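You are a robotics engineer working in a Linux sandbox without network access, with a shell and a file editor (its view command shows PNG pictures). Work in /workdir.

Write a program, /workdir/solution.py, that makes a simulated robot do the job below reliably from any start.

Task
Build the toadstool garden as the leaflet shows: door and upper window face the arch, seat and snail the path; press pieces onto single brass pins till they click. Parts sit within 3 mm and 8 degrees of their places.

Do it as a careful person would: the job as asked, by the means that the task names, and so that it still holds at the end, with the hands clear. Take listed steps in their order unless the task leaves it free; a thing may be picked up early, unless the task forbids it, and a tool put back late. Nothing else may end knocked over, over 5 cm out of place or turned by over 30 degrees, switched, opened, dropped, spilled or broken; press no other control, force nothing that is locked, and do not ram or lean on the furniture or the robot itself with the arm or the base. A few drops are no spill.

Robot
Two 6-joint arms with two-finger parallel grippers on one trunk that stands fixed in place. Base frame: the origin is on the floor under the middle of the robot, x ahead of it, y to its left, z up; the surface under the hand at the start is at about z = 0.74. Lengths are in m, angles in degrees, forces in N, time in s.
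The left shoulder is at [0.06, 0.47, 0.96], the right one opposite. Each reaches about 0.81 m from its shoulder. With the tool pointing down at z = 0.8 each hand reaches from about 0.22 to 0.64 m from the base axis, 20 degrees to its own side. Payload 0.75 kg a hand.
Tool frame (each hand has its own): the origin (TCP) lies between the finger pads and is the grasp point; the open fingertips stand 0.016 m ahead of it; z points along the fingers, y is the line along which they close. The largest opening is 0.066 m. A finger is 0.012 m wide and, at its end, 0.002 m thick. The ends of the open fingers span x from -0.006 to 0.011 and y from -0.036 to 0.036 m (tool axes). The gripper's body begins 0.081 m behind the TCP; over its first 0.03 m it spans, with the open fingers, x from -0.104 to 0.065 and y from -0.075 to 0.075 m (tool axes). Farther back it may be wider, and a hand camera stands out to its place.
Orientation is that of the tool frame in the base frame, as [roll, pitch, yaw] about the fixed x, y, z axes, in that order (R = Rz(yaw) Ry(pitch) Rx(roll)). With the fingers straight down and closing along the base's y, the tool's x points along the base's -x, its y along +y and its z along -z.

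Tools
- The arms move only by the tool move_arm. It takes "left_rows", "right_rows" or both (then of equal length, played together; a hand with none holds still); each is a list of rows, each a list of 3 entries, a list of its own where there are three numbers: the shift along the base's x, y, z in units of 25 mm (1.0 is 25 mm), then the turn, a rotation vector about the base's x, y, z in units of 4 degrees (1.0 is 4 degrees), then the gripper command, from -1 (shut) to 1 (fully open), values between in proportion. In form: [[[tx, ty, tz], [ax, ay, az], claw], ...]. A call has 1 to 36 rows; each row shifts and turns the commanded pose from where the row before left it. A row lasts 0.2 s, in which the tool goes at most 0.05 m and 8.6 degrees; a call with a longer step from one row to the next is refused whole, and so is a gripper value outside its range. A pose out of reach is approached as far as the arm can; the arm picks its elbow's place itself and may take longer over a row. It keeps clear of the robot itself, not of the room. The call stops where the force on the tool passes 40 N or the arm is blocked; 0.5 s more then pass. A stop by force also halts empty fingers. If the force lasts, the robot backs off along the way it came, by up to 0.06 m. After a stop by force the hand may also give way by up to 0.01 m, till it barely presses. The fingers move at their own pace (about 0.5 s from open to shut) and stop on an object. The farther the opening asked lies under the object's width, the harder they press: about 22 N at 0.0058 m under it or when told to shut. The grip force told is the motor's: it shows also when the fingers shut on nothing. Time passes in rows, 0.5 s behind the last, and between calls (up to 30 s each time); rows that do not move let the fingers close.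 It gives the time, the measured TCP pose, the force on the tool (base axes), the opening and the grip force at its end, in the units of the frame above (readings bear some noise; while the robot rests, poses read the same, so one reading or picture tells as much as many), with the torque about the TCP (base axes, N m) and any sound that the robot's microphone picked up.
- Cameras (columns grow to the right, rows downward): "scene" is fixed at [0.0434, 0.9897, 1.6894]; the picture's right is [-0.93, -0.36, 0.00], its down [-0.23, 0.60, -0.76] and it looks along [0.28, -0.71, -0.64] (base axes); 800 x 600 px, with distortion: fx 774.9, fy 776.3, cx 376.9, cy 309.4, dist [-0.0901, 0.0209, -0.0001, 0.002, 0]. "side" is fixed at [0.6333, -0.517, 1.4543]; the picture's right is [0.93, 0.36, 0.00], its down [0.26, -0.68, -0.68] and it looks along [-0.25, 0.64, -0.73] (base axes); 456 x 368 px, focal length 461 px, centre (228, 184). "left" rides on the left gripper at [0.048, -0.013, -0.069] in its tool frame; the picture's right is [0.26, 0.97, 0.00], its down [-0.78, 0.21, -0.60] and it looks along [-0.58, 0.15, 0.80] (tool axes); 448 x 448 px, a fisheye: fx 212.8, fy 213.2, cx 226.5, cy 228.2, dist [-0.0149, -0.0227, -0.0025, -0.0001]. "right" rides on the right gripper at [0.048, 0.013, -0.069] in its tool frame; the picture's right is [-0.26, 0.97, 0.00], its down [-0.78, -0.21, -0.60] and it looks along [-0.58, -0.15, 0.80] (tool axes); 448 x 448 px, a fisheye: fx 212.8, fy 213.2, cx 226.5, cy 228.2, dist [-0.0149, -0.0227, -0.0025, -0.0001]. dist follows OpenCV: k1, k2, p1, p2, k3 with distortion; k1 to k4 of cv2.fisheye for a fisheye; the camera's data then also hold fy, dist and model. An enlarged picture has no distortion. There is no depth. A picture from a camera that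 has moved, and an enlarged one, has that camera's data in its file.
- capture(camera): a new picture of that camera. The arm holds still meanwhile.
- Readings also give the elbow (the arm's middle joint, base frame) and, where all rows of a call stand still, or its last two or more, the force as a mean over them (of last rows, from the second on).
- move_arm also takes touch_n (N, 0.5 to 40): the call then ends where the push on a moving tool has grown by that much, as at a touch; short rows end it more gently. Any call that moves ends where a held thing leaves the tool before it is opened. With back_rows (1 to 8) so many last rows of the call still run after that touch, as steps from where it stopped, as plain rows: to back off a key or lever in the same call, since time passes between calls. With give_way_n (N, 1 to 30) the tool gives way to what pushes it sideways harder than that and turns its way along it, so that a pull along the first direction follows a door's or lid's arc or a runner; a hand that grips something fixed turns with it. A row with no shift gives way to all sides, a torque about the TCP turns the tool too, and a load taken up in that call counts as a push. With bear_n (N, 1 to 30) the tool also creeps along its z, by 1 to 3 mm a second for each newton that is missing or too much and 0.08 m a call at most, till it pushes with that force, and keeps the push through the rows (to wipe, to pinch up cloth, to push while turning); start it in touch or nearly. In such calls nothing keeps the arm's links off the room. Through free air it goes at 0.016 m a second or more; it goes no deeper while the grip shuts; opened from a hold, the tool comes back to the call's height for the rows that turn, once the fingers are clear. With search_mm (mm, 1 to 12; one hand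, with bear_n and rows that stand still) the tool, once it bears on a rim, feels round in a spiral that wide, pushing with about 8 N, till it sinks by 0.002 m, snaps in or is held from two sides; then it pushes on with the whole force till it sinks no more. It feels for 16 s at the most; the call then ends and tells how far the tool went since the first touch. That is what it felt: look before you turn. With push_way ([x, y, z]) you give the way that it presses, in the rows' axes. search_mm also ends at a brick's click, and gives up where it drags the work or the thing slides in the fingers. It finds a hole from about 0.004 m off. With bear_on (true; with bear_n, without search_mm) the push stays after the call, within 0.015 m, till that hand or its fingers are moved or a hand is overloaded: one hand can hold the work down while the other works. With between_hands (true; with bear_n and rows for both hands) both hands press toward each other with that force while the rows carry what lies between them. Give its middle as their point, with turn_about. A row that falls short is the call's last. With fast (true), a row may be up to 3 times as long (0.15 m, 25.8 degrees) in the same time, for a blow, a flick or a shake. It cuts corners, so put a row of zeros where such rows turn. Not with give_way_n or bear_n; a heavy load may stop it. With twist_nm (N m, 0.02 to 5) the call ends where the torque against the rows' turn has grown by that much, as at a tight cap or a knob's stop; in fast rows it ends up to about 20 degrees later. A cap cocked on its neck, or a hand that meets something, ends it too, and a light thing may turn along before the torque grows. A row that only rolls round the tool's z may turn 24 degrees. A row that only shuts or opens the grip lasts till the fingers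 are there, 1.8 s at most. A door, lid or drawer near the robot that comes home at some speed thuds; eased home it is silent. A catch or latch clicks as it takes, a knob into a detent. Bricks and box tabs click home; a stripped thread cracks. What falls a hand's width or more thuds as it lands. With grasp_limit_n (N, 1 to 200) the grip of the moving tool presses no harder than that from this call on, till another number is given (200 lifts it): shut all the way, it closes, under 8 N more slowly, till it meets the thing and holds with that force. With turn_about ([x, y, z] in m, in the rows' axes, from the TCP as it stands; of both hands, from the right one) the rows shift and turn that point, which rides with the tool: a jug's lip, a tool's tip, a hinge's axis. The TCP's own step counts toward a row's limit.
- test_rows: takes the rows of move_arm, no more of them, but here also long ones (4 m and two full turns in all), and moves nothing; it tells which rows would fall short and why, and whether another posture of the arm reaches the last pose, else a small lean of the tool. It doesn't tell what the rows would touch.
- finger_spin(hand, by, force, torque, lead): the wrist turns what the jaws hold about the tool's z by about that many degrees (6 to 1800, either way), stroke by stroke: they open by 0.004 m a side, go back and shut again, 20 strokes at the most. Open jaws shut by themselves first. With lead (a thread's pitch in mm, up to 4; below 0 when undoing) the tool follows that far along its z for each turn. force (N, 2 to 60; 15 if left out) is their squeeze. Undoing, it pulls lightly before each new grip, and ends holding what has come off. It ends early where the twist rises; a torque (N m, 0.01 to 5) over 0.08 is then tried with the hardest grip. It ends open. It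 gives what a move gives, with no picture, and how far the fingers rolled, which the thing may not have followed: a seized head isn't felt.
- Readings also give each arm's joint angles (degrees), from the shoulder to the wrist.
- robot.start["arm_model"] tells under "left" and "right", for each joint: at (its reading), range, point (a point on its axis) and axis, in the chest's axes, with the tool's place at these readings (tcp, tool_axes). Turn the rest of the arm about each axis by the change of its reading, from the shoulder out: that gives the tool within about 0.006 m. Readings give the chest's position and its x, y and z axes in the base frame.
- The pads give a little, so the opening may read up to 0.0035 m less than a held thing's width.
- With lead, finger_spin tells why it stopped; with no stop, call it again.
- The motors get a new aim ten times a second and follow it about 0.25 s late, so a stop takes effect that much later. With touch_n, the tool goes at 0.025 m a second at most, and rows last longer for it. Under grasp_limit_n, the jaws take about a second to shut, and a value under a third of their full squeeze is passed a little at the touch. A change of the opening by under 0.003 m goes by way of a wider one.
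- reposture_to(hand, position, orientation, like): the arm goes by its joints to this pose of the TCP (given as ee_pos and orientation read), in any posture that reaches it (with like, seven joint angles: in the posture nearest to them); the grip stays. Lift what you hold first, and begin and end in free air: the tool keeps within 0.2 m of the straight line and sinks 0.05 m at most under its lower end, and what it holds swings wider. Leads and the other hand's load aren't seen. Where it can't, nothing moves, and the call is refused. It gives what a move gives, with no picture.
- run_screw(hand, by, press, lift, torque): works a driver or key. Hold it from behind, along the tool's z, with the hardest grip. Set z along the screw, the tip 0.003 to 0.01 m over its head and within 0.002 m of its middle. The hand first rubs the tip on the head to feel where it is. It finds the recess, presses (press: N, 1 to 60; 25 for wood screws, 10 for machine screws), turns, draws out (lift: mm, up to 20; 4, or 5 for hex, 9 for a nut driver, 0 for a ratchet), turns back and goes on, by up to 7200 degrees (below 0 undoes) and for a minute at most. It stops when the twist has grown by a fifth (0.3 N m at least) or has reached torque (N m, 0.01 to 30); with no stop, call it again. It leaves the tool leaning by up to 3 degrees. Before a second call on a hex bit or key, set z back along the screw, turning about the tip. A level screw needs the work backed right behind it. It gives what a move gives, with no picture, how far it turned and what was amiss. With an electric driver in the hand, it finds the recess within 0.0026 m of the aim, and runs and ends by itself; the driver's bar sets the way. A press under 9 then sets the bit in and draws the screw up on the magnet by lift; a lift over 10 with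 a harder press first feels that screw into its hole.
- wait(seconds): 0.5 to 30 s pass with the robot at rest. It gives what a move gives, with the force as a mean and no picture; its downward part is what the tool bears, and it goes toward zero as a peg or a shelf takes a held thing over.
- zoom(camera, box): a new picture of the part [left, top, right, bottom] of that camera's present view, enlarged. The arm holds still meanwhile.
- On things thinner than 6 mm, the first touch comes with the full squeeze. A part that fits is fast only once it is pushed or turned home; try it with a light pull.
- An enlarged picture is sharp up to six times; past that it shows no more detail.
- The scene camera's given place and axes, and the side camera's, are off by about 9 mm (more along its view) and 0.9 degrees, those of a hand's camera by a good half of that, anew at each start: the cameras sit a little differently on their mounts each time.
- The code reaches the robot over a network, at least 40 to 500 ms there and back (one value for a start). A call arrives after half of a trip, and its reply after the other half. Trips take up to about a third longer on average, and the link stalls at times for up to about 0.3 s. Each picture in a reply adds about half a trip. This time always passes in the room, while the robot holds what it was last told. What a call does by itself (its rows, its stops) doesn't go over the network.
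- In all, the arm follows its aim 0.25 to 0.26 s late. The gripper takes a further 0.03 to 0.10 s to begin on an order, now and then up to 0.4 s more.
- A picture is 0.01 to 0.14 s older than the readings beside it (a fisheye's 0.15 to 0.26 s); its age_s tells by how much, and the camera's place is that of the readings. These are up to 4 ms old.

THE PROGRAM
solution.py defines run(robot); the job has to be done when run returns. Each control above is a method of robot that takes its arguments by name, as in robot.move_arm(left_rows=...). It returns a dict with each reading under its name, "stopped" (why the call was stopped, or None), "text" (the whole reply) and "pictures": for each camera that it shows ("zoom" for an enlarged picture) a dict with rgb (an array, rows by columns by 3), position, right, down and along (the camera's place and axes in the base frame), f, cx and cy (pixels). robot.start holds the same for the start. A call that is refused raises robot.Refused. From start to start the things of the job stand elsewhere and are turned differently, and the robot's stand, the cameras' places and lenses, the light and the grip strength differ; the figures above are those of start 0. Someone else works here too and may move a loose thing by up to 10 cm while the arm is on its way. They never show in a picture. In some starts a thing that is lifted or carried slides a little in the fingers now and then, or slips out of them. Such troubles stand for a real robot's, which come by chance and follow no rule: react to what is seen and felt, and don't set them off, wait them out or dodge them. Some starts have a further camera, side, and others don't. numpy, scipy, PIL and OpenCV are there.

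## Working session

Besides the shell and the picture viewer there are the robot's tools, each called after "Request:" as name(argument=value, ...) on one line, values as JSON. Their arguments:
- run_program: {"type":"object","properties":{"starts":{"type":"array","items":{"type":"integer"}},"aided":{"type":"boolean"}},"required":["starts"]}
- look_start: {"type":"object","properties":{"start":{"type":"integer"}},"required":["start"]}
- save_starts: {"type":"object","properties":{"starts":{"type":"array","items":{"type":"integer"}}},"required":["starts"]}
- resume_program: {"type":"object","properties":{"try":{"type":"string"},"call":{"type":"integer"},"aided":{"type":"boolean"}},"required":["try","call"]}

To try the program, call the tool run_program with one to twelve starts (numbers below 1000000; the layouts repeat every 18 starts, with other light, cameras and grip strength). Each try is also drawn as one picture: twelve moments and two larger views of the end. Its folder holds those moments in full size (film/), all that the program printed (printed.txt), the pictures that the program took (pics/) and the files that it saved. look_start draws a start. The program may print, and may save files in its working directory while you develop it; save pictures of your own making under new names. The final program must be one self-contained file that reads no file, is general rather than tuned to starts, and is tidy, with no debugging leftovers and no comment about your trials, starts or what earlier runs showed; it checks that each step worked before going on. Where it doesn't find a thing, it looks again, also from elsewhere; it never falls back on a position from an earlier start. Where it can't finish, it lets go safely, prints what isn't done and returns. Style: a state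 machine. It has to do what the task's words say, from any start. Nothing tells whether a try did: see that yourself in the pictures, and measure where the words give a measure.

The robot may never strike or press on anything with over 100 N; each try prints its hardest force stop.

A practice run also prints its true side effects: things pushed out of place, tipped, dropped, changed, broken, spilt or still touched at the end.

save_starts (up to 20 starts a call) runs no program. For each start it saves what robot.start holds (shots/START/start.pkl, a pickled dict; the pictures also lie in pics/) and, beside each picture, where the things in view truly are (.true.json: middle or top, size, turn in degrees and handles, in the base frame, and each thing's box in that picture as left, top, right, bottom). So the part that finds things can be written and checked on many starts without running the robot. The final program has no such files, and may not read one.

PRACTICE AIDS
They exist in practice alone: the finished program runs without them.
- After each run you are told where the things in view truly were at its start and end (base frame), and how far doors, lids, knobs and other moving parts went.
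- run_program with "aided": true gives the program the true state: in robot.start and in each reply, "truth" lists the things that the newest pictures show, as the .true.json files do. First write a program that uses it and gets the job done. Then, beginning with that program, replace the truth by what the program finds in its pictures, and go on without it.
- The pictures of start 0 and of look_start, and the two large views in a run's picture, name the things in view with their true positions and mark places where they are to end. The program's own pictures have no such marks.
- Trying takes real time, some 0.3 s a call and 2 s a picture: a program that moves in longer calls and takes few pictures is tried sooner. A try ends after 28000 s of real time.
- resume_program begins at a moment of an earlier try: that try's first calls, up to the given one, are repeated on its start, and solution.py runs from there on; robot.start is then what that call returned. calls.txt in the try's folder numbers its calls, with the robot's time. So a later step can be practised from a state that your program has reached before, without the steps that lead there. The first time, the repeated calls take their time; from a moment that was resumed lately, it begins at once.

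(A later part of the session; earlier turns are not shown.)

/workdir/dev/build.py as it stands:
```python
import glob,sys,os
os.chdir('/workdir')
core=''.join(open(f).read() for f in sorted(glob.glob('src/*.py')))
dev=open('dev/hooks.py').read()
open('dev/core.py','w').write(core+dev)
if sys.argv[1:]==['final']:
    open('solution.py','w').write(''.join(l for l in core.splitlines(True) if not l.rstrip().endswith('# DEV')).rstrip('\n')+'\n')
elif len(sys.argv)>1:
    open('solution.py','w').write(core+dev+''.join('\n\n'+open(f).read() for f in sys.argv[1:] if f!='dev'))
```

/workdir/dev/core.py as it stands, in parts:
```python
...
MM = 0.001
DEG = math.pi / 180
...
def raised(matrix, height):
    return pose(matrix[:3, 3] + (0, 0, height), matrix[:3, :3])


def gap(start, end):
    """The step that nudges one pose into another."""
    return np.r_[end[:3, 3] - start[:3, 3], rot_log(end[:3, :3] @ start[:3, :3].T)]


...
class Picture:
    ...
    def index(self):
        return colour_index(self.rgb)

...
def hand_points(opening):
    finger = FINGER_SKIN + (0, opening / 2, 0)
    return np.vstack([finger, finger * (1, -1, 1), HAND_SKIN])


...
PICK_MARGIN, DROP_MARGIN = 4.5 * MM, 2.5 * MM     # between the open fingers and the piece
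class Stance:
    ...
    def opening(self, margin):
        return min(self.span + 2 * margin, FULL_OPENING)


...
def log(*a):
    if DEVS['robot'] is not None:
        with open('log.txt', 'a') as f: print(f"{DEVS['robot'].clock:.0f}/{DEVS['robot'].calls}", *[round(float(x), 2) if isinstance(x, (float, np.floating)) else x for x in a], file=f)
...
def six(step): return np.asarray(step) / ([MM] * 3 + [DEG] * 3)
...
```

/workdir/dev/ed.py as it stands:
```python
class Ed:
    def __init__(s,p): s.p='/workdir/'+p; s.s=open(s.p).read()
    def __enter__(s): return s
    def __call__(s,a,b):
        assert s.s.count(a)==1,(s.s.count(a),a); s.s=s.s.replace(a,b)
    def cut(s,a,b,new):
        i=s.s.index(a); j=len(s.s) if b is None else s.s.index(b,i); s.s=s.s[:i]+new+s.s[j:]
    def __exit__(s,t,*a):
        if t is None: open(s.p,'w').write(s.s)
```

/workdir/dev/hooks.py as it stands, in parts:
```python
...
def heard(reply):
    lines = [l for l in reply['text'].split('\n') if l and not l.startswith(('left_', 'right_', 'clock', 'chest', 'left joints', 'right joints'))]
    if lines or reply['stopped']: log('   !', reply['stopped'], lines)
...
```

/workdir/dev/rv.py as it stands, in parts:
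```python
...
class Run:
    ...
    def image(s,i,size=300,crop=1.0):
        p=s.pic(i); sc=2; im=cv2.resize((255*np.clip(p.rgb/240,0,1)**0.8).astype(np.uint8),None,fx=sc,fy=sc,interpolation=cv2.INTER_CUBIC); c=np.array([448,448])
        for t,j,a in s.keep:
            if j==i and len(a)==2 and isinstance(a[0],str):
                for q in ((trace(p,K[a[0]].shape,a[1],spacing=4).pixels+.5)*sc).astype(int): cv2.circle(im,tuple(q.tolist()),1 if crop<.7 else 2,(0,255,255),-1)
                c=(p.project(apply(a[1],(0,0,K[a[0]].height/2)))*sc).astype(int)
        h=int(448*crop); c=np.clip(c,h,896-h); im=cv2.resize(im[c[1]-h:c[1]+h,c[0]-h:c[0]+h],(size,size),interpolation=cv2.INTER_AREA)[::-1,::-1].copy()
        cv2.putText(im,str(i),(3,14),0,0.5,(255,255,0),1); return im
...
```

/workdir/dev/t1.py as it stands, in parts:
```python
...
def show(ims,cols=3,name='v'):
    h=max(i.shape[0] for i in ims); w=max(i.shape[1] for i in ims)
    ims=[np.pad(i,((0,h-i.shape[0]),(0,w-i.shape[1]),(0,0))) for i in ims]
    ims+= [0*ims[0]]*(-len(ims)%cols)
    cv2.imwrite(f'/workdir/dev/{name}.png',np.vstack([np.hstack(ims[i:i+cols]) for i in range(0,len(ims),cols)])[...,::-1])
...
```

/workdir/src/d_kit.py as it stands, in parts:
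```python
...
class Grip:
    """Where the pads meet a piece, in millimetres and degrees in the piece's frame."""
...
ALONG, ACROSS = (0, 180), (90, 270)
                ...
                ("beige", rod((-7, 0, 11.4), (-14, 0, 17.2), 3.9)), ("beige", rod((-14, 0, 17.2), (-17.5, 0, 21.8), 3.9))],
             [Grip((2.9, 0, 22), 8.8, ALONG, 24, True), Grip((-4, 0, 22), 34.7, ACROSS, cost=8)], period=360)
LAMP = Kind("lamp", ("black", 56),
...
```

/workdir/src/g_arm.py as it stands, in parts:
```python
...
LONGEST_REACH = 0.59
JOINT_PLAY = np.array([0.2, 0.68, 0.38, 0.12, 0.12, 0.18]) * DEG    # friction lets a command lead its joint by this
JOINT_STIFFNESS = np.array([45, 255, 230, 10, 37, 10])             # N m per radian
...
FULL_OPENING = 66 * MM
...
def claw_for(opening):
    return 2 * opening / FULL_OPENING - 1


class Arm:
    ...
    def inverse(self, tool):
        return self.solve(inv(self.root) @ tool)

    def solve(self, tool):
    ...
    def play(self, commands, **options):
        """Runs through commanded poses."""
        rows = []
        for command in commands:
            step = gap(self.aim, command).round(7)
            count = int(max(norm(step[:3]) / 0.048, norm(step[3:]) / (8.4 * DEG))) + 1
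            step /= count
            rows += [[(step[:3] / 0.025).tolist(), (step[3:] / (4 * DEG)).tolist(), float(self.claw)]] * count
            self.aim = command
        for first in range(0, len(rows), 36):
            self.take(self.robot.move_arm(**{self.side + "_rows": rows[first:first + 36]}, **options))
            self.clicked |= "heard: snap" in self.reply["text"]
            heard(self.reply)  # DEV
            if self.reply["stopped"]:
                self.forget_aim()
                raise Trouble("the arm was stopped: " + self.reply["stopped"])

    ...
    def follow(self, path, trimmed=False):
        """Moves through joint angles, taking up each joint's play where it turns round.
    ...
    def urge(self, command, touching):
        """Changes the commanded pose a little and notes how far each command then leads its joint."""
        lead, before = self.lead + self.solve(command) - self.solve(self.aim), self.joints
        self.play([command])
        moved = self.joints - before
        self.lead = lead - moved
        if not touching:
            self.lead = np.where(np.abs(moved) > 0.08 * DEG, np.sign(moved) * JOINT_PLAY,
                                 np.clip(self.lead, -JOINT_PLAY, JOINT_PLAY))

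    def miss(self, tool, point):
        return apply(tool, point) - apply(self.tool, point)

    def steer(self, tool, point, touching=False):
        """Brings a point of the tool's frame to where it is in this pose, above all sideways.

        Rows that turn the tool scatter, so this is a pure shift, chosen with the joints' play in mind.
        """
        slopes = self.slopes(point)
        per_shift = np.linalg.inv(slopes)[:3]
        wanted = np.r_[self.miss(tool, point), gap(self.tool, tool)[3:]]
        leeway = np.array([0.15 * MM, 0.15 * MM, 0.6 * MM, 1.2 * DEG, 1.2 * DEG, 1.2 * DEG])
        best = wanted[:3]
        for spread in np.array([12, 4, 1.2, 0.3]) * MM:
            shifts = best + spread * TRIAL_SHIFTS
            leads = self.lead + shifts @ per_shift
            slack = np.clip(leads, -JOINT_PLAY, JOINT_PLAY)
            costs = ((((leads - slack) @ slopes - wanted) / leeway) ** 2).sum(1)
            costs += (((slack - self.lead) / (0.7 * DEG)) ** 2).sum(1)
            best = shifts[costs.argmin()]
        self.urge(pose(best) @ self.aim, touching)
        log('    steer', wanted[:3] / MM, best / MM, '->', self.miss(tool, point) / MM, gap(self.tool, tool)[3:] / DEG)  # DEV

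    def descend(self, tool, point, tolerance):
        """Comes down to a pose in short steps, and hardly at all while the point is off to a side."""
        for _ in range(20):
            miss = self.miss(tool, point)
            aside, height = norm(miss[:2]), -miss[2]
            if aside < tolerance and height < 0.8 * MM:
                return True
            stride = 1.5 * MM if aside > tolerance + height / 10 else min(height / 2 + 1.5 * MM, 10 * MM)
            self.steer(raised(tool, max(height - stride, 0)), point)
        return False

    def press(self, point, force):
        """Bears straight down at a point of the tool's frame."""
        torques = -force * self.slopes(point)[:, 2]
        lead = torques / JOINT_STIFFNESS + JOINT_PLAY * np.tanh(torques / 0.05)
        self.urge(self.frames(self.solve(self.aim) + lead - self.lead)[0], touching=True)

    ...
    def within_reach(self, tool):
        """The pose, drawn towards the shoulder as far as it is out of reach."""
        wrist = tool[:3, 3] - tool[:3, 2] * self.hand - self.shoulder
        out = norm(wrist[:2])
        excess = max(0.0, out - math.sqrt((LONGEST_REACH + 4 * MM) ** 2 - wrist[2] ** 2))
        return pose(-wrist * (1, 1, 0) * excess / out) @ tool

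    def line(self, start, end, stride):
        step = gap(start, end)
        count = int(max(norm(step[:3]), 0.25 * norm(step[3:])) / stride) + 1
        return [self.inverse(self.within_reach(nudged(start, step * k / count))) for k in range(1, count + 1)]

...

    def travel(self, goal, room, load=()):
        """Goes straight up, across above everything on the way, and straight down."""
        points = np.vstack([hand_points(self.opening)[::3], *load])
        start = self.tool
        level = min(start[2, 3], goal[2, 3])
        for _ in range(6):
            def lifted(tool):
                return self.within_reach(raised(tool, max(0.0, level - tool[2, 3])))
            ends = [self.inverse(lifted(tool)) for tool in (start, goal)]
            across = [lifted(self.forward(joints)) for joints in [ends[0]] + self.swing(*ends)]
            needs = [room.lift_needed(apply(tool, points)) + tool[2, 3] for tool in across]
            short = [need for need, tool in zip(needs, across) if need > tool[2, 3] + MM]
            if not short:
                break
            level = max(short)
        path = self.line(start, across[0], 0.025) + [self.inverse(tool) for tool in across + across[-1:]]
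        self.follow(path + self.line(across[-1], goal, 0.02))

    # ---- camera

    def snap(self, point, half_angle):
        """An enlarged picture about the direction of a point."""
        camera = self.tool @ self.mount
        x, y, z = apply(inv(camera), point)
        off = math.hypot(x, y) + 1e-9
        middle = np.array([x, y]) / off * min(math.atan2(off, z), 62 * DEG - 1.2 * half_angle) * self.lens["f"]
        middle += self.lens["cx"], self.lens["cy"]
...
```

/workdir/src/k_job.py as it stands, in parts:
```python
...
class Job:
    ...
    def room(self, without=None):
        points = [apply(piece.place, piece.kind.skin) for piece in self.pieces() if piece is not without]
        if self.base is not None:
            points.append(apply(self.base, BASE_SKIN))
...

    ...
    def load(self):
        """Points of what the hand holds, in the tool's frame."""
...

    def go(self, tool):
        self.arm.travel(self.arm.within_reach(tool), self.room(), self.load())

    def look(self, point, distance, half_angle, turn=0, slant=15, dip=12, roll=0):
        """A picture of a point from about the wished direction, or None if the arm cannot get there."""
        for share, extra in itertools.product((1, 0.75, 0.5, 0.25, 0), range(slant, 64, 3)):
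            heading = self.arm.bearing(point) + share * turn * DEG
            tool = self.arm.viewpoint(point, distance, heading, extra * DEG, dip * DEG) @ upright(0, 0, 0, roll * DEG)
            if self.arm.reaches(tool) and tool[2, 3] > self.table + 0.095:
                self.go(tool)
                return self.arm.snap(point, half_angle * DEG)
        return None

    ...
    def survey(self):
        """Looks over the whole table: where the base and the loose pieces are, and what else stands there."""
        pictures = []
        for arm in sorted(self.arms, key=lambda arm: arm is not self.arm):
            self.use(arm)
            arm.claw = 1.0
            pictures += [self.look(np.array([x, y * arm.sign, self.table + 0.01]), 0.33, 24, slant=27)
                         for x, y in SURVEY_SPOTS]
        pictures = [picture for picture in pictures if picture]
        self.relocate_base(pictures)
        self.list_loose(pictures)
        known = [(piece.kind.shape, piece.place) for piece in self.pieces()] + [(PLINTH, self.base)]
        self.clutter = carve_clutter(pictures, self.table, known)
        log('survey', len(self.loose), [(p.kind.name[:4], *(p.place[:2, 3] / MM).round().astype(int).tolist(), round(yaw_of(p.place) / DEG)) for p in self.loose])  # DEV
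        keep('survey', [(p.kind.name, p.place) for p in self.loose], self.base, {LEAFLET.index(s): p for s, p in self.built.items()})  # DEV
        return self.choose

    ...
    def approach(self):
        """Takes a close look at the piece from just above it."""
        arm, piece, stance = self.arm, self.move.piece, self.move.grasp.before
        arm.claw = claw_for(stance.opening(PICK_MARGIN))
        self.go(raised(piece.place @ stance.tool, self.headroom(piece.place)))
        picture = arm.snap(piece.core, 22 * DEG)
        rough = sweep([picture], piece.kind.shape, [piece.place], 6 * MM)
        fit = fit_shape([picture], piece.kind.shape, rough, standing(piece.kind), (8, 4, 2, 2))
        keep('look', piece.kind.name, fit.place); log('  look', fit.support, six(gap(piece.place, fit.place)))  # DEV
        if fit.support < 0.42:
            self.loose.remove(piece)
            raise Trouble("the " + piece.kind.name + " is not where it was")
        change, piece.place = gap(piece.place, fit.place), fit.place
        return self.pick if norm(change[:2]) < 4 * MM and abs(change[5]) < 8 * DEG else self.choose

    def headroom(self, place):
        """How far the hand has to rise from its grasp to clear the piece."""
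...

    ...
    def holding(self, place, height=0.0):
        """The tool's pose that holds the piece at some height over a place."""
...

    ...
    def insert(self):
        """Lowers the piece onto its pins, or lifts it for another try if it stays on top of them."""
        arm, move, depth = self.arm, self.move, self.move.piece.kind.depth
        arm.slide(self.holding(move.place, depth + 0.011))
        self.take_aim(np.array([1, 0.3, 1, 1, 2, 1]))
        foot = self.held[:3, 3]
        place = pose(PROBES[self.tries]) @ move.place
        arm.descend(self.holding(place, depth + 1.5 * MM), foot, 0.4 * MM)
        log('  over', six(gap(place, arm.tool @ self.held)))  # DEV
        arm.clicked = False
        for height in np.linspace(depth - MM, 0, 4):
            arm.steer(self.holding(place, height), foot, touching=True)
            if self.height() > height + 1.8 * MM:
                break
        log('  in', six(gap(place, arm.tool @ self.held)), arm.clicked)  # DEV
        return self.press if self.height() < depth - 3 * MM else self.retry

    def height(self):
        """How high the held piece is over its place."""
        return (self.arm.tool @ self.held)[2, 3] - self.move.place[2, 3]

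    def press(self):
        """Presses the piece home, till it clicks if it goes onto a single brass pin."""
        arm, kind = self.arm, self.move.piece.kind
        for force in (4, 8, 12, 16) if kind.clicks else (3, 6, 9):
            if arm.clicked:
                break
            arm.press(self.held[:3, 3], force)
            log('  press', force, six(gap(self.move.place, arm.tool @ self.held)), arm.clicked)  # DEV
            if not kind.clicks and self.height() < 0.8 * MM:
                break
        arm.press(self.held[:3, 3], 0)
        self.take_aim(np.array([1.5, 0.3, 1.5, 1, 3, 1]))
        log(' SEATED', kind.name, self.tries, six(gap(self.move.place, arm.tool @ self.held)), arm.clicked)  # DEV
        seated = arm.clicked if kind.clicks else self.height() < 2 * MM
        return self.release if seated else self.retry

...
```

View /workdir/dev/v.png

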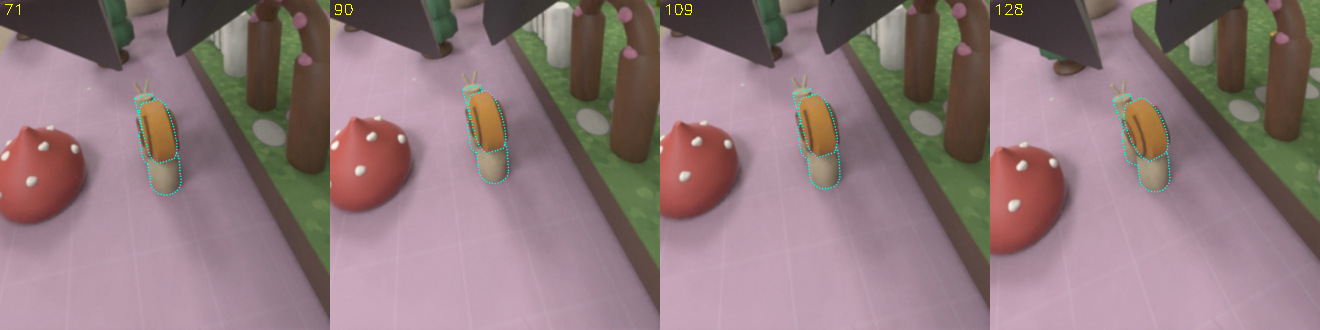

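```bash
cd /workdir && cat > /tmp/e7.py <<'EOF'
import sys; sys.path.insert(0,'/workdir/dev')
from ed import Ed
with Ed('src/g_arm.py') as e:
    e("[0.2, 0.68, 0.38, 0.12, 0.12, 0.18]","[0.29, 0.74, 0.5, 0.14, 0.14, 0.2]")
    e.cut("        lead, before = self.lead + self.solve(command)", "    def miss(", '''        change, before = self.solve(command) - self.solve(self.aim), self.joints
        self.play([command])
        moved = self.joints - before
        self.lead = self.lead + change - moved
        if not touching:
            driven = (moved * change > 0) & (np.minimum(np.abs(moved), np.abs(change)) > 0.1 * DEG)
            self.lead += 0.7 * driven * (np.sign(moved) * JOINT_PLAY - self.lead)
            self.lead = np.clip(self.lead, -JOINT_PLAY, JOINT_PLAY)

''')
    e("[0.15 * MM, 0.15 * MM, 0.6 * MM, 1.2 * DEG, 1.2 * DEG, 1.2 * DEG]","[0.22 * MM, 0.22 * MM, 0.6 * MM, 1.0 * DEG, 1.0 * DEG, 1.0 * DEG]")
    e("if aside < tolerance and height < 0.8 * MM:","if aside < tolerance and height < MM:")
    e("stride = 1.5 * MM if aside > tolerance + height / 10 else min(height / 2 + 1.5 * MM, 10 * MM)",
      "stride = 2 * MM if aside > tolerance + height / 6 else min(height / 2 + MM, 10 * MM)")
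    e.cut("    def travel(", "        start = self.tool", '''    def travel(self, goal, room, load=(), opening=None):
        """Goes straight up, across above everything on the way, and straight down; the fingers move up there."""
        points = np.vstack([hand_points(width)[::3] for width in {self.opening, opening or self.opening}] + list(load))
''')
    e.cut("        path = self.line(start, across[0], 0.025)", "    # ---- camera", '''        rise, path = self.line(start, across[0], 0.025), [self.inverse(tool) for tool in across + across[-1:]]
        if opening is not None and claw_for(opening) != self.claw:
            self.follow(rise)
            self.claw, rise = claw_for(opening), []
        self.follow(rise + path + self.line(across[-1], goal, 0.02))

''')
with Ed('src/k_job.py') as e:
    e('''    def go(self, tool):
        self.arm.travel(self.arm.within_reach(tool), self.room(), self.load())''','''    def go(self, tool, opening=None):
        self.arm.travel(self.arm.within_reach(tool), self.room(), self.load(), opening)''')
    e("                self.go(tool)\n","                self.go(tool, FULL_OPENING)\n")
    e("            arm.claw = 1.0\n","")
    e('''        arm.claw = claw_for(stance.opening(PICK_MARGIN))
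        self.go(raised(piece.place @ stance.tool, self.headroom(piece.place)))''','''        self.go(raised(piece.place @ stance.tool, self.headroom(piece.place)), stance.opening(PICK_MARGIN))''')
    e.cut("        arm.descend(self.holding(place, depth + 1.5 * MM)", "    def height(self)", '''        arm.descend(self.holding(place, depth + 0.5 * MM), foot, 0.5 * MM)
        log('  over', six(gap(place, arm.tool @ self.held)))  # DEV
        arm.clicked = False
        for height in np.array([depth - MM, depth - 2.5 * MM, depth - 4.5 * MM, 0]):
            arm.steer(self.holding(place, height), foot, touching=True)
            if self.height() > height + 2 * MM:
                break
        log('  in', six(gap(place, arm.tool @ self.held)), arm.clicked)  # DEV
        for force in (2, 4, 6):
            if self.height() > depth - 3 * MM:
                arm.press(foot, force)
                log('  feel', force, six(gap(place, arm.tool @ self.held)), arm.clicked)  # DEV
        return self.press if self.height() < depth - 3 * MM else self.retry

''')
    e("(4, 8, 12, 16) if kind.clicks else (3, 6, 9)","(4, 8, 12, 16) if kind.clicks else (3, 6, 9, 12)")
with Ed('src/d_kit.py') as e:
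    e("Grip((2.9, 0, 22), 8.8, ALONG","Grip((2.9, 0, 22), 11.8, ALONG")
EOF
python /tmp/e7.py; python dev/build.py dev; cat > dev/sm.py <<'EOF'
"""summary of runs: python sm.py RUN [v]"""
import sys,glob,re,numpy as np
def nums(l): return [float(x) for x in re.findall(r'-?\d+\.\d*',l[l.index('['):l.index(']')])]
for d in sorted(glob.glob(f'/workdir/runs/{int(sys.argv[1]):03d}_start*')):
    out=[];cur=None
    for l in open(d+'/log.txt'):
        t=l.split()
        if len(t)<2 or '/' not in t[0]:
            if 'Error' in l: out.append(l.strip())
            continue
        k=t[1]
        if k=='ITEM': out.append(t[2][:3]+('>' if 'aside' in l else ''))
        elif k=='RETRY': out[-1]+='R'
        elif k=='feel' and t[2]=='6': out[-1]+='f'
        elif k=='press' and float(t[2])>=12: out[-1]+='p'
        elif k=='look' and float(t[2])<0.5: out[-1]+=f'(look {t[2]})'
        elif k=='held':
            v=nums(l)
            if float(t[2])<0.45 or max(map(abs,v[:3]))>1.5 or max(map(abs,v[3:]))>3: out[-1]+=f'(held {t[2]} {max(map(abs,v[:3]))} {max(map(abs,v[3:]))})'
        elif k=='lawn' and 'None' in l and not out[-1].endswith('L'): out[-1]+='L'
        elif k=='left' and max(map(abs,nums(l)[:2]))>2.5: out[-1]+=f'(left {nums(l)[:2]})'
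        elif k=='CHECK':
            v=nums(l); s=float(l[:l.index('[')].split()[-1])
            if s<0.5 or max(map(abs,v[:3]))>1.6 or max(map(abs,v[3:]))>3: out[-1]+=f'(check {s} {v})'
        elif k=='TROUBLE': out.append('!'+t[0]+' '+' '.join(t[2:])[:60]+'!')
        elif k=='survey': out.append('S'+t[2])
        elif k=='!' and 'heard: snap' not in l: out[-1:]=[''.join(out[-1:])+'{'+l[l.index('!')+2:].strip()[:70]+'}']
    print(d.split('_start')[1]+':',' '.join(out))
EOF
```

```text
(no output)
```

Request:
run_program(starts=[32,24,25,26])

```text
start 32: the program ran to its end; ended at 1082 s after 668 calls; force stops 1, the hardest at 40 N; side effects: none; picture: runs/017_start32/film.png
truly, at the start (base frame, m): garden base middle [0.482, -0.088, 0.753], turned -90.0 degrees; picket fence middle [0.309, -0.157, 0.755], turned 32.0 degrees; picket fence middle [0.291, -0.359, 0.755], turned -83.0 degrees; picket fence middle [0.327, -0.225, 0.755], turned 164.0 degrees; picket fence middle [0.576, -0.327, 0.755], turned 103.0 degrees; rose arch middle [0.52, -0.254, 0.768], turned -53.0 degrees; blue garden seat middle [0.448, -0.258, 0.755], turned 83.0 degrees; orange snail middle [0.621, -0.096, 0.756], turned -125.0 degrees; battery tea light middle [0.373, -0.292, 0.757], turned -99.0 degrees; lower cottage storey middle [0.318, 0.158, 0.763], turned 153.0 degrees; upper cottage storey middle [0.468, 0.104, 0.767], turned -108.0 degrees; red cottage roof middle [0.619, 0.131, 0.771], turned -90.0 degrees; stone well middle [0.628, -0.148, 0.75], turned 74.0 degrees; tiny yellow toadstool middle [0.607, -0.233, 0.758], turned -94.0 degrees; tiny purple toadstool middle [0.296, -0.105, 0.758], turned -156.0 degrees; tiny orange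 toadstool middle [0.289, -0.299, 0.758], turned 145.0 degrees
truly, at the end (base frame, m): garden base middle [0.479, -0.087, 0.753], turned -90.0 degrees; picket fence middle [0.408, -0.142, 0.773], turned 90.0 degrees; picket fence middle [0.444, 0.019, 0.773], turned 0.0 degrees; picket fence middle [0.444, -0.193, 0.773], turned -180.0 degrees; picket fence middle [0.408, -0.033, 0.773], turned -90.0 degrees; rose arch middle [0.409, -0.088, 0.786], turned 90.0 degrees; blue garden seat middle [0.446, -0.122, 0.774], turned -180.0 degrees; orange snail middle [0.497, -0.184, 0.774], turned -90.0 degrees; battery tea light middle [0.373, -0.292, 0.757], turned -99.0 degrees; lower cottage storey middle [0.318, 0.158, 0.763], turned 153.0 degrees; upper cottage storey middle [0.468, 0.104, 0.767], turned -108.0 degrees; red cottage roof middle [0.619, 0.131, 0.771], turned -90.0 degrees; stone well middle [0.628, -0.148, 0.75], turned 74.0 degrees; tiny yellow toadstool middle [0.607, -0.233, 0.758], turned -94.0 degrees; tiny purple toadstool middle [0.296, -0.105, 0.758], turned -156.0 degrees; tiny orange toadstool middle [0.289, -0.299, 0.758], turned 145.0 degrees
trouble: the arm was stopped: stopped in row 1 (left hand): the force on the tool passed its limit at 40 N (the readings are from after the stop); the commanded pose is now the measured one
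trouble: no way was found to fetch the lamp
trouble: no way was found to fetch the lamp
trouble: no way was found to fetch the lamp
trouble: no way was found to fetch the lamp
trouble: no way was found to fetch the lamp
trouble: no way was found to fetch the lamp
not in place: lamp, well, orange toadstool, purple toadstool, yellow toadstool, tea light, tree, tree, lower storey, upper storey, roof, small cap
cpu 61 shots 190

start 24: the program ran to its end; ended at 1607 s after 1260 calls; force stops 0; side effects: none; picture: runs/017_start24/film.png
truly, at the start (base frame, m): garden base middle [0.482, 0.062, 0.753], turned -90.0 degrees; picket fence middle [0.336, -0.148, 0.755], turned -14.0 degrees; picket fence middle [0.403, -0.162, 0.755], turned 48.0 degrees; picket fence middle [0.64, 0.05, 0.755], turned -79.0 degrees; picket fence middle [0.355, 0.013, 0.755], turned 127.0 degrees; rose arch middle [0.487, -0.122, 0.768], turned -84.0 degrees; blue garden seat middle [0.498, -0.191, 0.755], turned 101.0 degrees; orange snail middle [0.366, 0.075, 0.756], turned -85.0 degrees; battery tea light middle [0.416, 0.321, 0.757], turned -167.0 degrees; lower cottage storey middle [0.383, 0.245, 0.763], turned -58.0 degrees; upper cottage storey middle [0.512, 0.319, 0.767], turned -101.0 degrees; red cottage roof middle [0.622, 0.26, 0.771], turned -178.0 degrees; stone well middle [0.372, -0.097, 0.75], turned -59.0 degrees; tiny yellow toadstool middle [0.611, -0.159, 0.758], turned 107.0 degrees; tiny purple toadstool middle [0.661, -0.195, 0.758], turned -87.0 degrees; tiny orange toadstool middle [0.64, -0.044, 0.758], turned -56.0 degrees
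truly, at the end (base frame, m): garden base middle [0.474, 0.069, 0.753], turned -93.0 degrees; picket fence middle [0.406, 0.127, 0.773], turned -93.0 degrees; picket fence middle [0.432, -0.035, 0.773], turned -3.0 degrees; picket fence middle [0.445, 0.176, 0.773], turned -3.0 degrees; picket fence middle [0.4, 0.017, 0.773], turned 87.0 degrees; rose arch middle [0.403, 0.072, 0.786], turned -93.0 degrees; blue garden seat middle [0.439, 0.038, 0.773], turned 177.0 degrees; orange snail middle [0.486, -0.029, 0.774], turned -93.0 degrees; battery tea light middle [0.416, 0.321, 0.757], turned -167.0 degrees; lower cottage storey middle [0.383, 0.245, 0.763], turned -58.0 degrees; upper cottage storey middle [0.512, 0.319, 0.767], turned -101.0 degrees; red cottage roof middle [0.622, 0.26, 0.771], turned -178.0 degrees; stone well middle [0.372, -0.097, 0.75], turned -59.0 degrees; tiny yellow toadstool middle [0.611, -0.159, 0.758], turned 107.0 degrees; tiny purple toadstool middle [0.661, -0.195, 0.758], turned -87.0 degrees; tiny orange toadstool middle [0.64, -0.044, 0.758], turned -56.0 degrees
trouble: the seat does not go into its place
trouble: the seat does not go into its place
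trouble: the seat does not go into its place
trouble: the seat does not go into its place
trouble: the lamp does not go into its place
trouble: the lamp is not where it was
trouble: no way was found to fetch the lamp
not in place: lamp, well, orange toadstool, purple toadstool, yellow toadstool, tea light, tree, tree, lower storey, upper storey, roof, small cap
cpu 60 shots 166

start 25: the program ran to its end; ended at 967 s after 760 calls; force stops 0; side effects: none; picture: runs/017_start25/film.png
truly, at the start (base frame, m): garden base middle [0.482, 0.012, 0.753], turned -90.0 degrees; picket fence middle [0.605, -0.177, 0.755], turned -84.0 degrees; picket fence middle [0.467, -0.247, 0.755], turned 20.0 degrees; picket fence middle [0.605, -0.087, 0.755], turned 75.0 degrees; picket fence middle [0.306, -0.216, 0.755], turned 129.0 degrees; rose arch middle [0.53, -0.147, 0.768], turned -81.0 degrees; blue garden seat middle [0.549, -0.281, 0.755], turned -93.0 degrees; orange snail middle [0.426, -0.14, 0.756], turned -137.0 degrees; battery tea light middle [0.49, 0.208, 0.757], turned 59.0 degrees; lower cottage storey middle [0.344, 0.015, 0.763], turned 16.0 degrees; upper cottage storey middle [0.365, 0.211, 0.767], turned 139.0 degrees; red cottage roof middle [0.603, 0.258, 0.771], turned 4.0 degrees; stone well middle [0.391, -0.205, 0.75], turned -54.0 degrees; tiny yellow toadstool middle [0.344, -0.08, 0.758], turned -178.0 degrees; tiny purple toadstool middle [0.544, -0.223, 0.758], turned -116.0 degrees; tiny orange toadstool middle [0.607, 0.026, 0.758], turned 13.0 degrees
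truly, at the end (base frame, m): garden base middle [0.481, 0.012, 0.753], turned -90.0 degrees; picket fence middle [0.445, 0.118, 0.773], turned 180.0 degrees; picket fence middle [0.445, -0.094, 0.773], turned 0.0 degrees; picket fence middle [0.41, 0.067, 0.773], turned 91.0 degrees; picket fence middle [0.409, -0.043, 0.773], turned 90.0 degrees; rose arch middle [0.409, 0.012, 0.786], turned -90.0 degrees; blue garden seat middle [0.448, -0.021, 0.773], turned -180.0 degrees; orange snail middle [0.498, -0.085, 0.774], turned -89.0 degrees; battery tea light middle [0.513, 0.012, 0.775], turned 70.0 degrees; lower cottage storey middle [0.512, 0.013, 0.781], turned -91.0 degrees; upper cottage storey middle [0.513, 0.013, 0.824], turned -86.0 degrees; red cottage roof middle [0.513, 0.013, 0.872], turned -41.0 degrees; stone well middle [0.447, -0.061, 0.768], turned 3.0 degrees; tiny yellow toadstool middle [0.491, 0.084, 0.776], turned -143.0 degrees; tiny purple toadstool middle [0.445, 0.082, 0.776], turned -9.0 degrees; tiny orange toadstool middle [0.489, -0.043, 0.776], turned -57.0 degrees
the garden is built
cpu 56 shots 143

start 26: the program ran to its end; ended at 658 s after 437 calls; force stops 0; side effects: none; picture: runs/017_start26/film.png
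truly, at the start (base frame, m): garden base middle [0.47, -0.099, 0.753], turned -89.0 degrees; picket fence middle [0.542, -0.284, 0.755], turned -153.0 degrees; picket fence middle [0.605, -0.135, 0.755], turned -176.0 degrees; picket fence middle [0.68, -0.268, 0.755], turned 84.0 degrees; picket fence middle [0.723, -0.301, 0.755], turned -50.0 degrees; rose arch middle [0.594, -0.203, 0.768], turned -75.0 degrees; blue garden seat middle [0.586, -0.341, 0.755], turned -130.0 degrees; orange snail middle [0.486, -0.277, 0.756], turned 51.0 degrees; battery tea light middle [0.292, 0.161, 0.757], turned -133.0 degrees; lower cottage storey middle [0.397, 0.143, 0.763], turned -67.0 degrees; upper cottage storey middle [0.485, 0.142, 0.767], turned -110.0 degrees; red cottage roof middle [0.585, 0.13, 0.771], turned -92.0 degrees; stone well middle [0.357, -0.252, 0.75], turned -85.0 degrees; tiny yellow toadstool middle [0.427, -0.266, 0.758], turned -28.0 degrees; tiny purple toadstool middle [0.326, -0.172, 0.758], turned -133.0 degrees; tiny orange toadstool middle [0.282, -0.25, 0.758], turned 111.0 degrees
truly, at the end (base frame, m): garden base middle [0.47, -0.099, 0.753], turned -89.0 degrees; picket fence middle [0.4, -0.156, 0.773], turned -89.0 degrees; picket fence middle [0.398, -0.046, 0.773], turned -89.0 degrees; picket fence middle [0.436, -0.206, 0.773], turned -178.0 degrees; picket fence middle [0.723, -0.301, 0.755], turned -50.0 degrees; rose arch middle [0.399, -0.101, 0.786], turned -89.0 degrees; blue garden seat middle [0.586, -0.341, 0.755], turned -130.0 degrees; orange snail middle [0.486, -0.277, 0.756], turned 51.0 degrees; battery tea light middle [0.292, 0.161, 0.757], turned -133.0 degrees; lower cottage storey middle [0.397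, 0.143, 0.763], turned -67.0 degrees; upper cottage storey middle [0.485, 0.142, 0.767], turned -110.0 degrees; red cottage roof middle [0.585, 0.13, 0.771], turned -92.0 degrees; stone well middle [0.357, -0.252, 0.75], turned -85.0 degrees; tiny yellow toadstool middle [0.427, -0.266, 0.758], turned -28.0 degrees; tiny purple toadstool middle [0.326, -0.172, 0.758], turned -133.0 degrees; tiny orange toadstool middle [0.282, -0.25, 0.758], turned 111.0 degrees
trouble: no way was found to fetch the fence
trouble: no way was found to fetch the fence
trouble: no way was found to fetch the fence
trouble: no way was found to fetch the fence
trouble: no way was found to fetch the fence
trouble: no way was found to fetch the fence
trouble: no way was found to fetch the fence
not in place: fence, snail, seat, lamp, well, orange toadstool, purple toadstool, yellow toadstool, tea light, tree, tree, lower storey, upper storey, roof, small cap
cpu 48 shots 168
```

```bash
cd /workdir && python dev/sm.py 17
```

```text
24: S19 fen fen(check 0.96 [-0.3, 0.5, 1.7, 0.1, 0.1, -0.1]) fen(left [-1.1, -3.1]) fen> fen arc sna sea> sea(held 0.88 1.6 1.5)pRpRpRpRpR !676/467 the seat does not go into its place! seapRpRfRpRpR !865/636 the seat does not go into its place! seapRpRfRfRpR !1032/784 the seat does not go into its place! seapRpRfR(held 0.81 0.5 3.4)fpRpR !1222/952 the seat does not go into its place! seapRpRpRpRp(check 0.95 [-1.7, -0.0, 2.7, -0.6, 2.1, 0.2]) lampp(held 0.24 1.9 2.8)R(held 0.21 2.1 1.7)pp(held 0.24 2.2 2.0)R(held 0.22 2.1 1.2)pp(held 0.26 1.8 1.3)R(held 0.26 2.2 0.4)pp(held 0.24 2.0 1.7)R(held 0.26 2.0 2.2)fR !1508/1205 the lamp does not go into its place!(held 0.24 1.3 4.3) lam(look 0.13) !1531/1220 the lamp is not where it was! S11 !1602/1259 no way was found to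 fetch the lamp!
25: S19 fen fen fen fen> fen arc sna sea> sea lam(held 0.46 1.9 2.2)(check 0.66 [-0.2, -0.5, 1.8, -1.6, 0.3, 0.0]) wel(check 0.75 [0.1, 0.3, -1.8, -0.6, 0.0, -0.0]) ora> ora pur yel(check 0.8 [-0.9, 0.5, 2.2, -0.5, -1.4, -0.0]) teapR tre(check 0.62 [-0.4, -0.1, 2.8, 0.1, -1.6, 0.0]) tre(check 0.64 [-0.1, -0.1, 2.3, 0.6, -1.0, 0.0]) low upp roo smaL
26: S19 fenp fenp(check 0.99 [-0.0, -0.6, 2.6, -0.1, 0.0, 0.3]) fen arc !303/213 no way was found to fetch the fence! S15 !362/251 no way was found to fetch the fence! S15 !420/288 no way was found to fetch the fence! S15 !479/325 no way was found to fetch the fence! S15 !538/362 no way was found to fetch the fence! S15 !596/399 no way was found to fetch the fence! S15 !654/436 no way was found to fetch the fence!
32: S19 fen fen fen fen arc sna seap lam(held 0.14 1.8 0.6)(held 0.05 0.1 0.1)fR{None ['heard: pop']}{None ['heard: pop']}f{None ['heard: pop']}R(held 0.22 0.2 0.2)fR(held 0.07 0.4 0.2)fR(held 0.05 0.2 0.2){stopped in row 1 (left hand): the force on the tool passed its limit a} !650/443 the arm was stopped: stopped in row 1 (left hand): the force!{None ['stops so far: 1, the hardest at 40 N']}{None ['stops so far: 1, the hardest at 40 N']}{None ['stops so far: 1, the hardest at 40 N']}{None ['stops so far: 1, the hardest at 40 N']}{None ['stops so far: 1, the hardest at 40 N']}{None ['stops so far: 1, the hardest at 40 N']}{None ['stops so far: 1, the hardest at 40 N']}{None ['stops so far: 1, the hardest at 40 N']}{None ['stops so far: 1, the hardest at 40 N']}{None ['stops so far: 1, the hardest at 40 N']}{None ['stops so far: 1, the hardest at 40 N']}{None ['stops so far: 1, the hardest at 40 N']}{None ['stops so far: 1, the hardest at 40 N']}{None ['stops so far: 1, the hardest at 40 N']}{None ['stops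 so far: 1, the hardest at 40 N']}{None ['stops so far: 1, the hardest at 40 N']}{None ['stops so far: 1, the hardest at 40 N']}{None ['stops so far: 1, the hardest at 40 N']}{None ['stops so far: 1, the hardest at 40 N']}{None ['stops so far: 1, the hardest at 40 N']}{None ['stops so far: 1, the hardest at 40 N']} S11 !724/482 no way was found to fetch the lamp!{None ['stops so far: 1, the hardest at 40 N']}{None ['stops so far: 1, the hardest at 40 N']}{None ['stops so far: 1, the hardest at 40 N']}{None ['stops so far: 1, the hardest at 40 N']}{None ['stops so far: 1, the hardest at 40 N']}{None ['stops so far: 1, the hardest at 40 N']}{None ['stops so far: 1, the hardest at 40 N']}{None ['stops so far: 1, the hardest at 40 N']}{None ['stops so far: 1, the hardest at 40 N']}{None ['stops so far: 1, the hardest at 40 N']}{None ['stops so far: 1, the hardest at 40 N']}{None ['stops so far: 1, the hardest at 40 N']}{None ['stops so far: 1, the hardest at 40 N']}{None ['stops so far: 1, the hardest at 40 N']}{None ['stops so far: 1, the hardest at 40 N']}{None ['stops so far: 1, the hardest at 40 N']}{None ['stops so far: 1, the hardest at 40 N']}{None ['stops so far: 1, the hardest at 40 N']}{None ['stops so far: 1, the hardest at 40 N']} S11 !794/519 no way was found to fetch the lamp!{None ['stops so far: 1, the hardest at 40 N']}{None ['stops so far: 1, the hardest at 40 N']}{None ['stops so far: 1, the hardest at 40 N']}{None ['stops so far: 1, the hardest at 40 N']}{None ['stops so far: 1, the hardest at 40 N']}{None ['stops so far: 1, the hardest at 40 N']}{None ['stops so far: 1, the hardest at 40 N']}{None ['stops so far: 1, the hardest at 40 N']}{None ['stops so far: 1, the hardest at 40 N']}{None ['stops so far: 1, the hardest at 40 N']}{None ['stops so far: 1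, the hardest at 40 N']}{None ['stops so far: 1, the hardest at 40 N']}{None ['stops so far: 1, the hardest at 40 N']}{None ['stops so far: 1, the hardest at 40 N']}{None ['stops so far: 1, the hardest at 40 N']}{None ['stops so far: 1, the hardest at 40 N']}{None ['stops so far: 1, the hardest at 40 N']}{None ['stops so far: 1, the hardest at 40 N']}{None ['stops so far: 1, the hardest at 40 N']} S11 !866/556 no way was found to fetch the lamp!{None ['stops so far: 1, the hardest at 40 N']}{None ['stops so far: 1, the hardest at 40 N']}{None ['stops so far: 1, the hardest at 40 N']}{None ['stops so far: 1, the hardest at 40 N']}{None ['stops so far: 1, the hardest at 40 N']}{None ['stops so far: 1, the hardest at 40 N']}{None ['stops so far: 1, the hardest at 40 N']}{None ['stops so far: 1, the hardest at 40 N']}{None ['stops so far: 1, the hardest at 40 N']}{None ['stops so far: 1, the hardest at 40 N']}{None ['stops so far: 1, the hardest at 40 N']}{None ['stops so far: 1, the hardest at 40 N']}{None ['stops so far: 1, the hardest at 40 N']}{None ['stops so far: 1, the hardest at 40 N']}{None ['stops so far: 1, the hardest at 40 N']}{None ['stops so far: 1, the hardest at 40 N']}{None ['stops so far: 1, the hardest at 40 N']}{None ['stops so far: 1, the hardest at 40 N']}{None ['stops so far: 1, the hardest at 40 N']} S11 !935/593 no way was found to fetch the lamp!{None ['stops so far: 1, the hardest at 40 N']}{None ['stops so far: 1, the hardest at 40 N']}{None ['stops so far: 1, the hardest at 40 N']}{None ['stops so far: 1, the hardest at 40 N']}{None ['stops so far: 1, the hardest at 40 N']}{None ['stops so far: 1, the hardest at 40 N']}{None ['stops so far: 1, the hardest at 40 N']}{None ['stops so far: 1, the hardest at 40 N']}{None ['stops so far: 1, the hardest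 at 40 N']}{None ['stops so far: 1, the hardest at 40 N']}{None ['stops so far: 1, the hardest at 40 N']}{None ['stops so far: 1, the hardest at 40 N']}{None ['stops so far: 1, the hardest at 40 N']}{None ['stops so far: 1, the hardest at 40 N']}{None ['stops so far: 1, the hardest at 40 N']}{None ['stops so far: 1, the hardest at 40 N']}{None ['stops so far: 1, the hardest at 40 N']}{None ['stops so far: 1, the hardest at 40 N']}{None ['stops so far: 1, the hardest at 40 N']} S11 !1006/630 no way was found to fetch the lamp!{None ['stops so far: 1, the hardest at 40 N']}{None ['stops so far: 1, the hardest at 40 N']}{None ['stops so far: 1, the hardest at 40 N']}{None ['stops so far: 1, the hardest at 40 N']}{None ['stops so far: 1, the hardest at 40 N']}{None ['stops so far: 1, the hardest at 40 N']}{None ['stops so far: 1, the hardest at 40 N']}{None ['stops so far: 1, the hardest at 40 N']}{None ['stops so far: 1, the hardest at 40 N']}{None ['stops so far: 1, the hardest at 40 N']}{None ['stops so far: 1, the hardest at 40 N']}{None ['stops so far: 1, the hardest at 40 N']}{None ['stops so far: 1, the hardest at 40 N']}{None ['stops so far: 1, the hardest at 40 N']}{None ['stops so far: 1, the hardest at 40 N']}{None ['stops so far: 1, the hardest at 40 N']}{None ['stops so far: 1, the hardest at 40 N']}{None ['stops so far: 1, the hardest at 40 N']}{None ['stops so far: 1, the hardest at 40 N']} S11 !1077/667 no way was found to fetch the lamp!{None ['stops so far: 1, the hardest at 40 N']}
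```

```bash
cd /workdir; sed -i "s/'left joints', 'right joints')/'left joints', 'right joints', 'stops so far')/" dev/hooks.py; sed -i "s/and 'heard: snap' not in l:/and 'heard: snap' not in l and 'stops so far' not in l:/; s/' '.join(out))/' '.join(out)[:900])/" dev/sm.py; grep -v "shot\|steer" runs/017_start24/log.txt | sed -n '/ITEM seat (/,$p' | head -24 | cut -d' ' -f2- | cut -c1-120; grep -v "shot\|steer" runs/017_start26/log.txt | awk '/ITEM/{n++} n==2' | cut -d' ' -f2- | cut -c1-120; cd dev; python - <<'EOF'
from rv import *
ims=[]
r=Run(17,24); L=[i for t,i,a in r.keep if t=='held' and a[0]=='seat']; ims+=[r.image(i,330) for i in L[2:4]]
L=[i for t,i,a in r.keep if t=='held' and a[0]=='lamp']; ims+=[r.image(i,330) for i in (L[0],L[2])]
r=Run(17,32); L=[i for t,i,a in r.keep if t in('held','look') and a[0]=='lamp']; ims+=[r.image(i,330) for i in L[:4]]
show(ims,4)
EOF
```

```text
ITEM seat (33, -33, 0, -90) from [289.4 -69.2] left [ 0.  0. 15.] tilt 10.0 head 180.0 cost 3.86
  look 0.88 [ 0.2  0.5  0.7  0.   0.  -0.2]
  down [-0.5  0.3  0.8 -0.8 -0.5  0. ]
  shut 15.0 15.6 [-0.6  0.4 -0.1 -0.7 -0.5  0. ]
  held 0.88 135 [ 0.7 -0.3 -1.6  0.2  1.5 -0.5] 15.0
  lawn [ 0.1 -0.4 -0.  -0.1 -0.  -0. ]
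  held 0.84 135 [-0.   0.   0.  -0.1 -0.2 -0. ] 15.0
  lawn [-0.3  0.7 -0.5  0.   0.1 -0. ]
  over [-0.4 -0.2  9.7  0.8  0.5 -0.1]
  in [-0.7 -0.3  2.4  0.2 -0.  -0.5] False
  press 3 [-0.6  0.   2.4  0.1 -0.1 -0.5] False
  press 6 [-0.6  0.2  2.6 -0.1 -0.1 -0.4] False
  press 9 [-0.7 -0.1  2.6 -0.5 -0.  -0.3] False
  press 12 [-0.9  0.3  2.5 -1.1  0.6  0.2] False
  held 0.84 133 [ 0.  -0.  -0.3  0.   0.6  0.1] 15.0
  lawn [ 0.3 -0.4  0.1 -0.1 -0.   0. ]
 SEATED seat 0 [-1.4  0.1  2.8 -1.3  1.1 -0. ] False
  RETRY
  held 0.84 133 [ 0.  -0.   0.   0.1  0.   0.1] 15.0
  lawn [ 0.2 -0.2  0.1 -0.1 -0.  -0. ]
  over [ 0.  -0.2 10.5 -0.5 -0.2 -0.9]
  in [ 0.3 -0.5 10.6 -0.7 -0.3 -0.9] False
  feel 2 [-1.3  0.6  3.5 -0.5  0.3 -0.6] False
  press 3 [-1.1 -0.1  3.  -0.6  0.5 -0.6] False
ITEM fence (-55, -71, 0, 0) from [ 606.6 -142.3] right [-18.   0.  17.] tilt 20.0 head 0.0 cost 3.08
  look 0.98 [-0.   0.2 -0.7 -0.  -0.   0.1]
  down [ 0.1 -0.7 -0.4  0.4 -0.5 -0.4]
  shut 10.2 11.6 [ 0.4  0.2 -0.4  0.5 -0.7 -0.4]
  held 0.75 55 [-0.   0.1  0.4 -0.2  0.3  0.4] 10.2
  lawn [-1.5 -1.  -1.7 -0.2  0.3  0.1]
  held 0.77 55 [ 0.   0.  -0.   0.   0.2  0. ] 10.2
  lawn [ 1.7  0.9 -0.4 -0.1 -0.1 -0.1]
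  over [-0.3  0.   9.2 -0.4  0.3  0.3]
  in [-0.1 -0.1  2.5  0.  -0.1  0.1] False
  press 3 [-0.1 -0.3  2.4 -0.1 -0.3  0.3] False
  press 6 [-0.3 -0.8  2.1 -0.6 -0.8  1. ] False
  press 9 [-0.7 -1.3  1.7 -1.4 -1.8  2.4] False
  press 12 [-1.3 -2.   1.3 -2.6 -3.1  4.1] False
  held 0.81 55 [-0.8  0.1  0.5 -0.1 -0.6  0.1] 10.2
  lawn [-0.3 -0.2 -0.   0.   0.  -0. ]
 SEATED fence 0 [-1.2 -0.7  1.7 -2.  -2.9  4.1] False
  left [ 1.5  0.2  1.1  0.  -0.4 -0.1]
  lawn [ 0.5  0.4  0.3  0.  -0.1 -0. ]
 CHECK fence 0.99 [-0.  -0.6  2.6 -0.1  0.   0.3]
```

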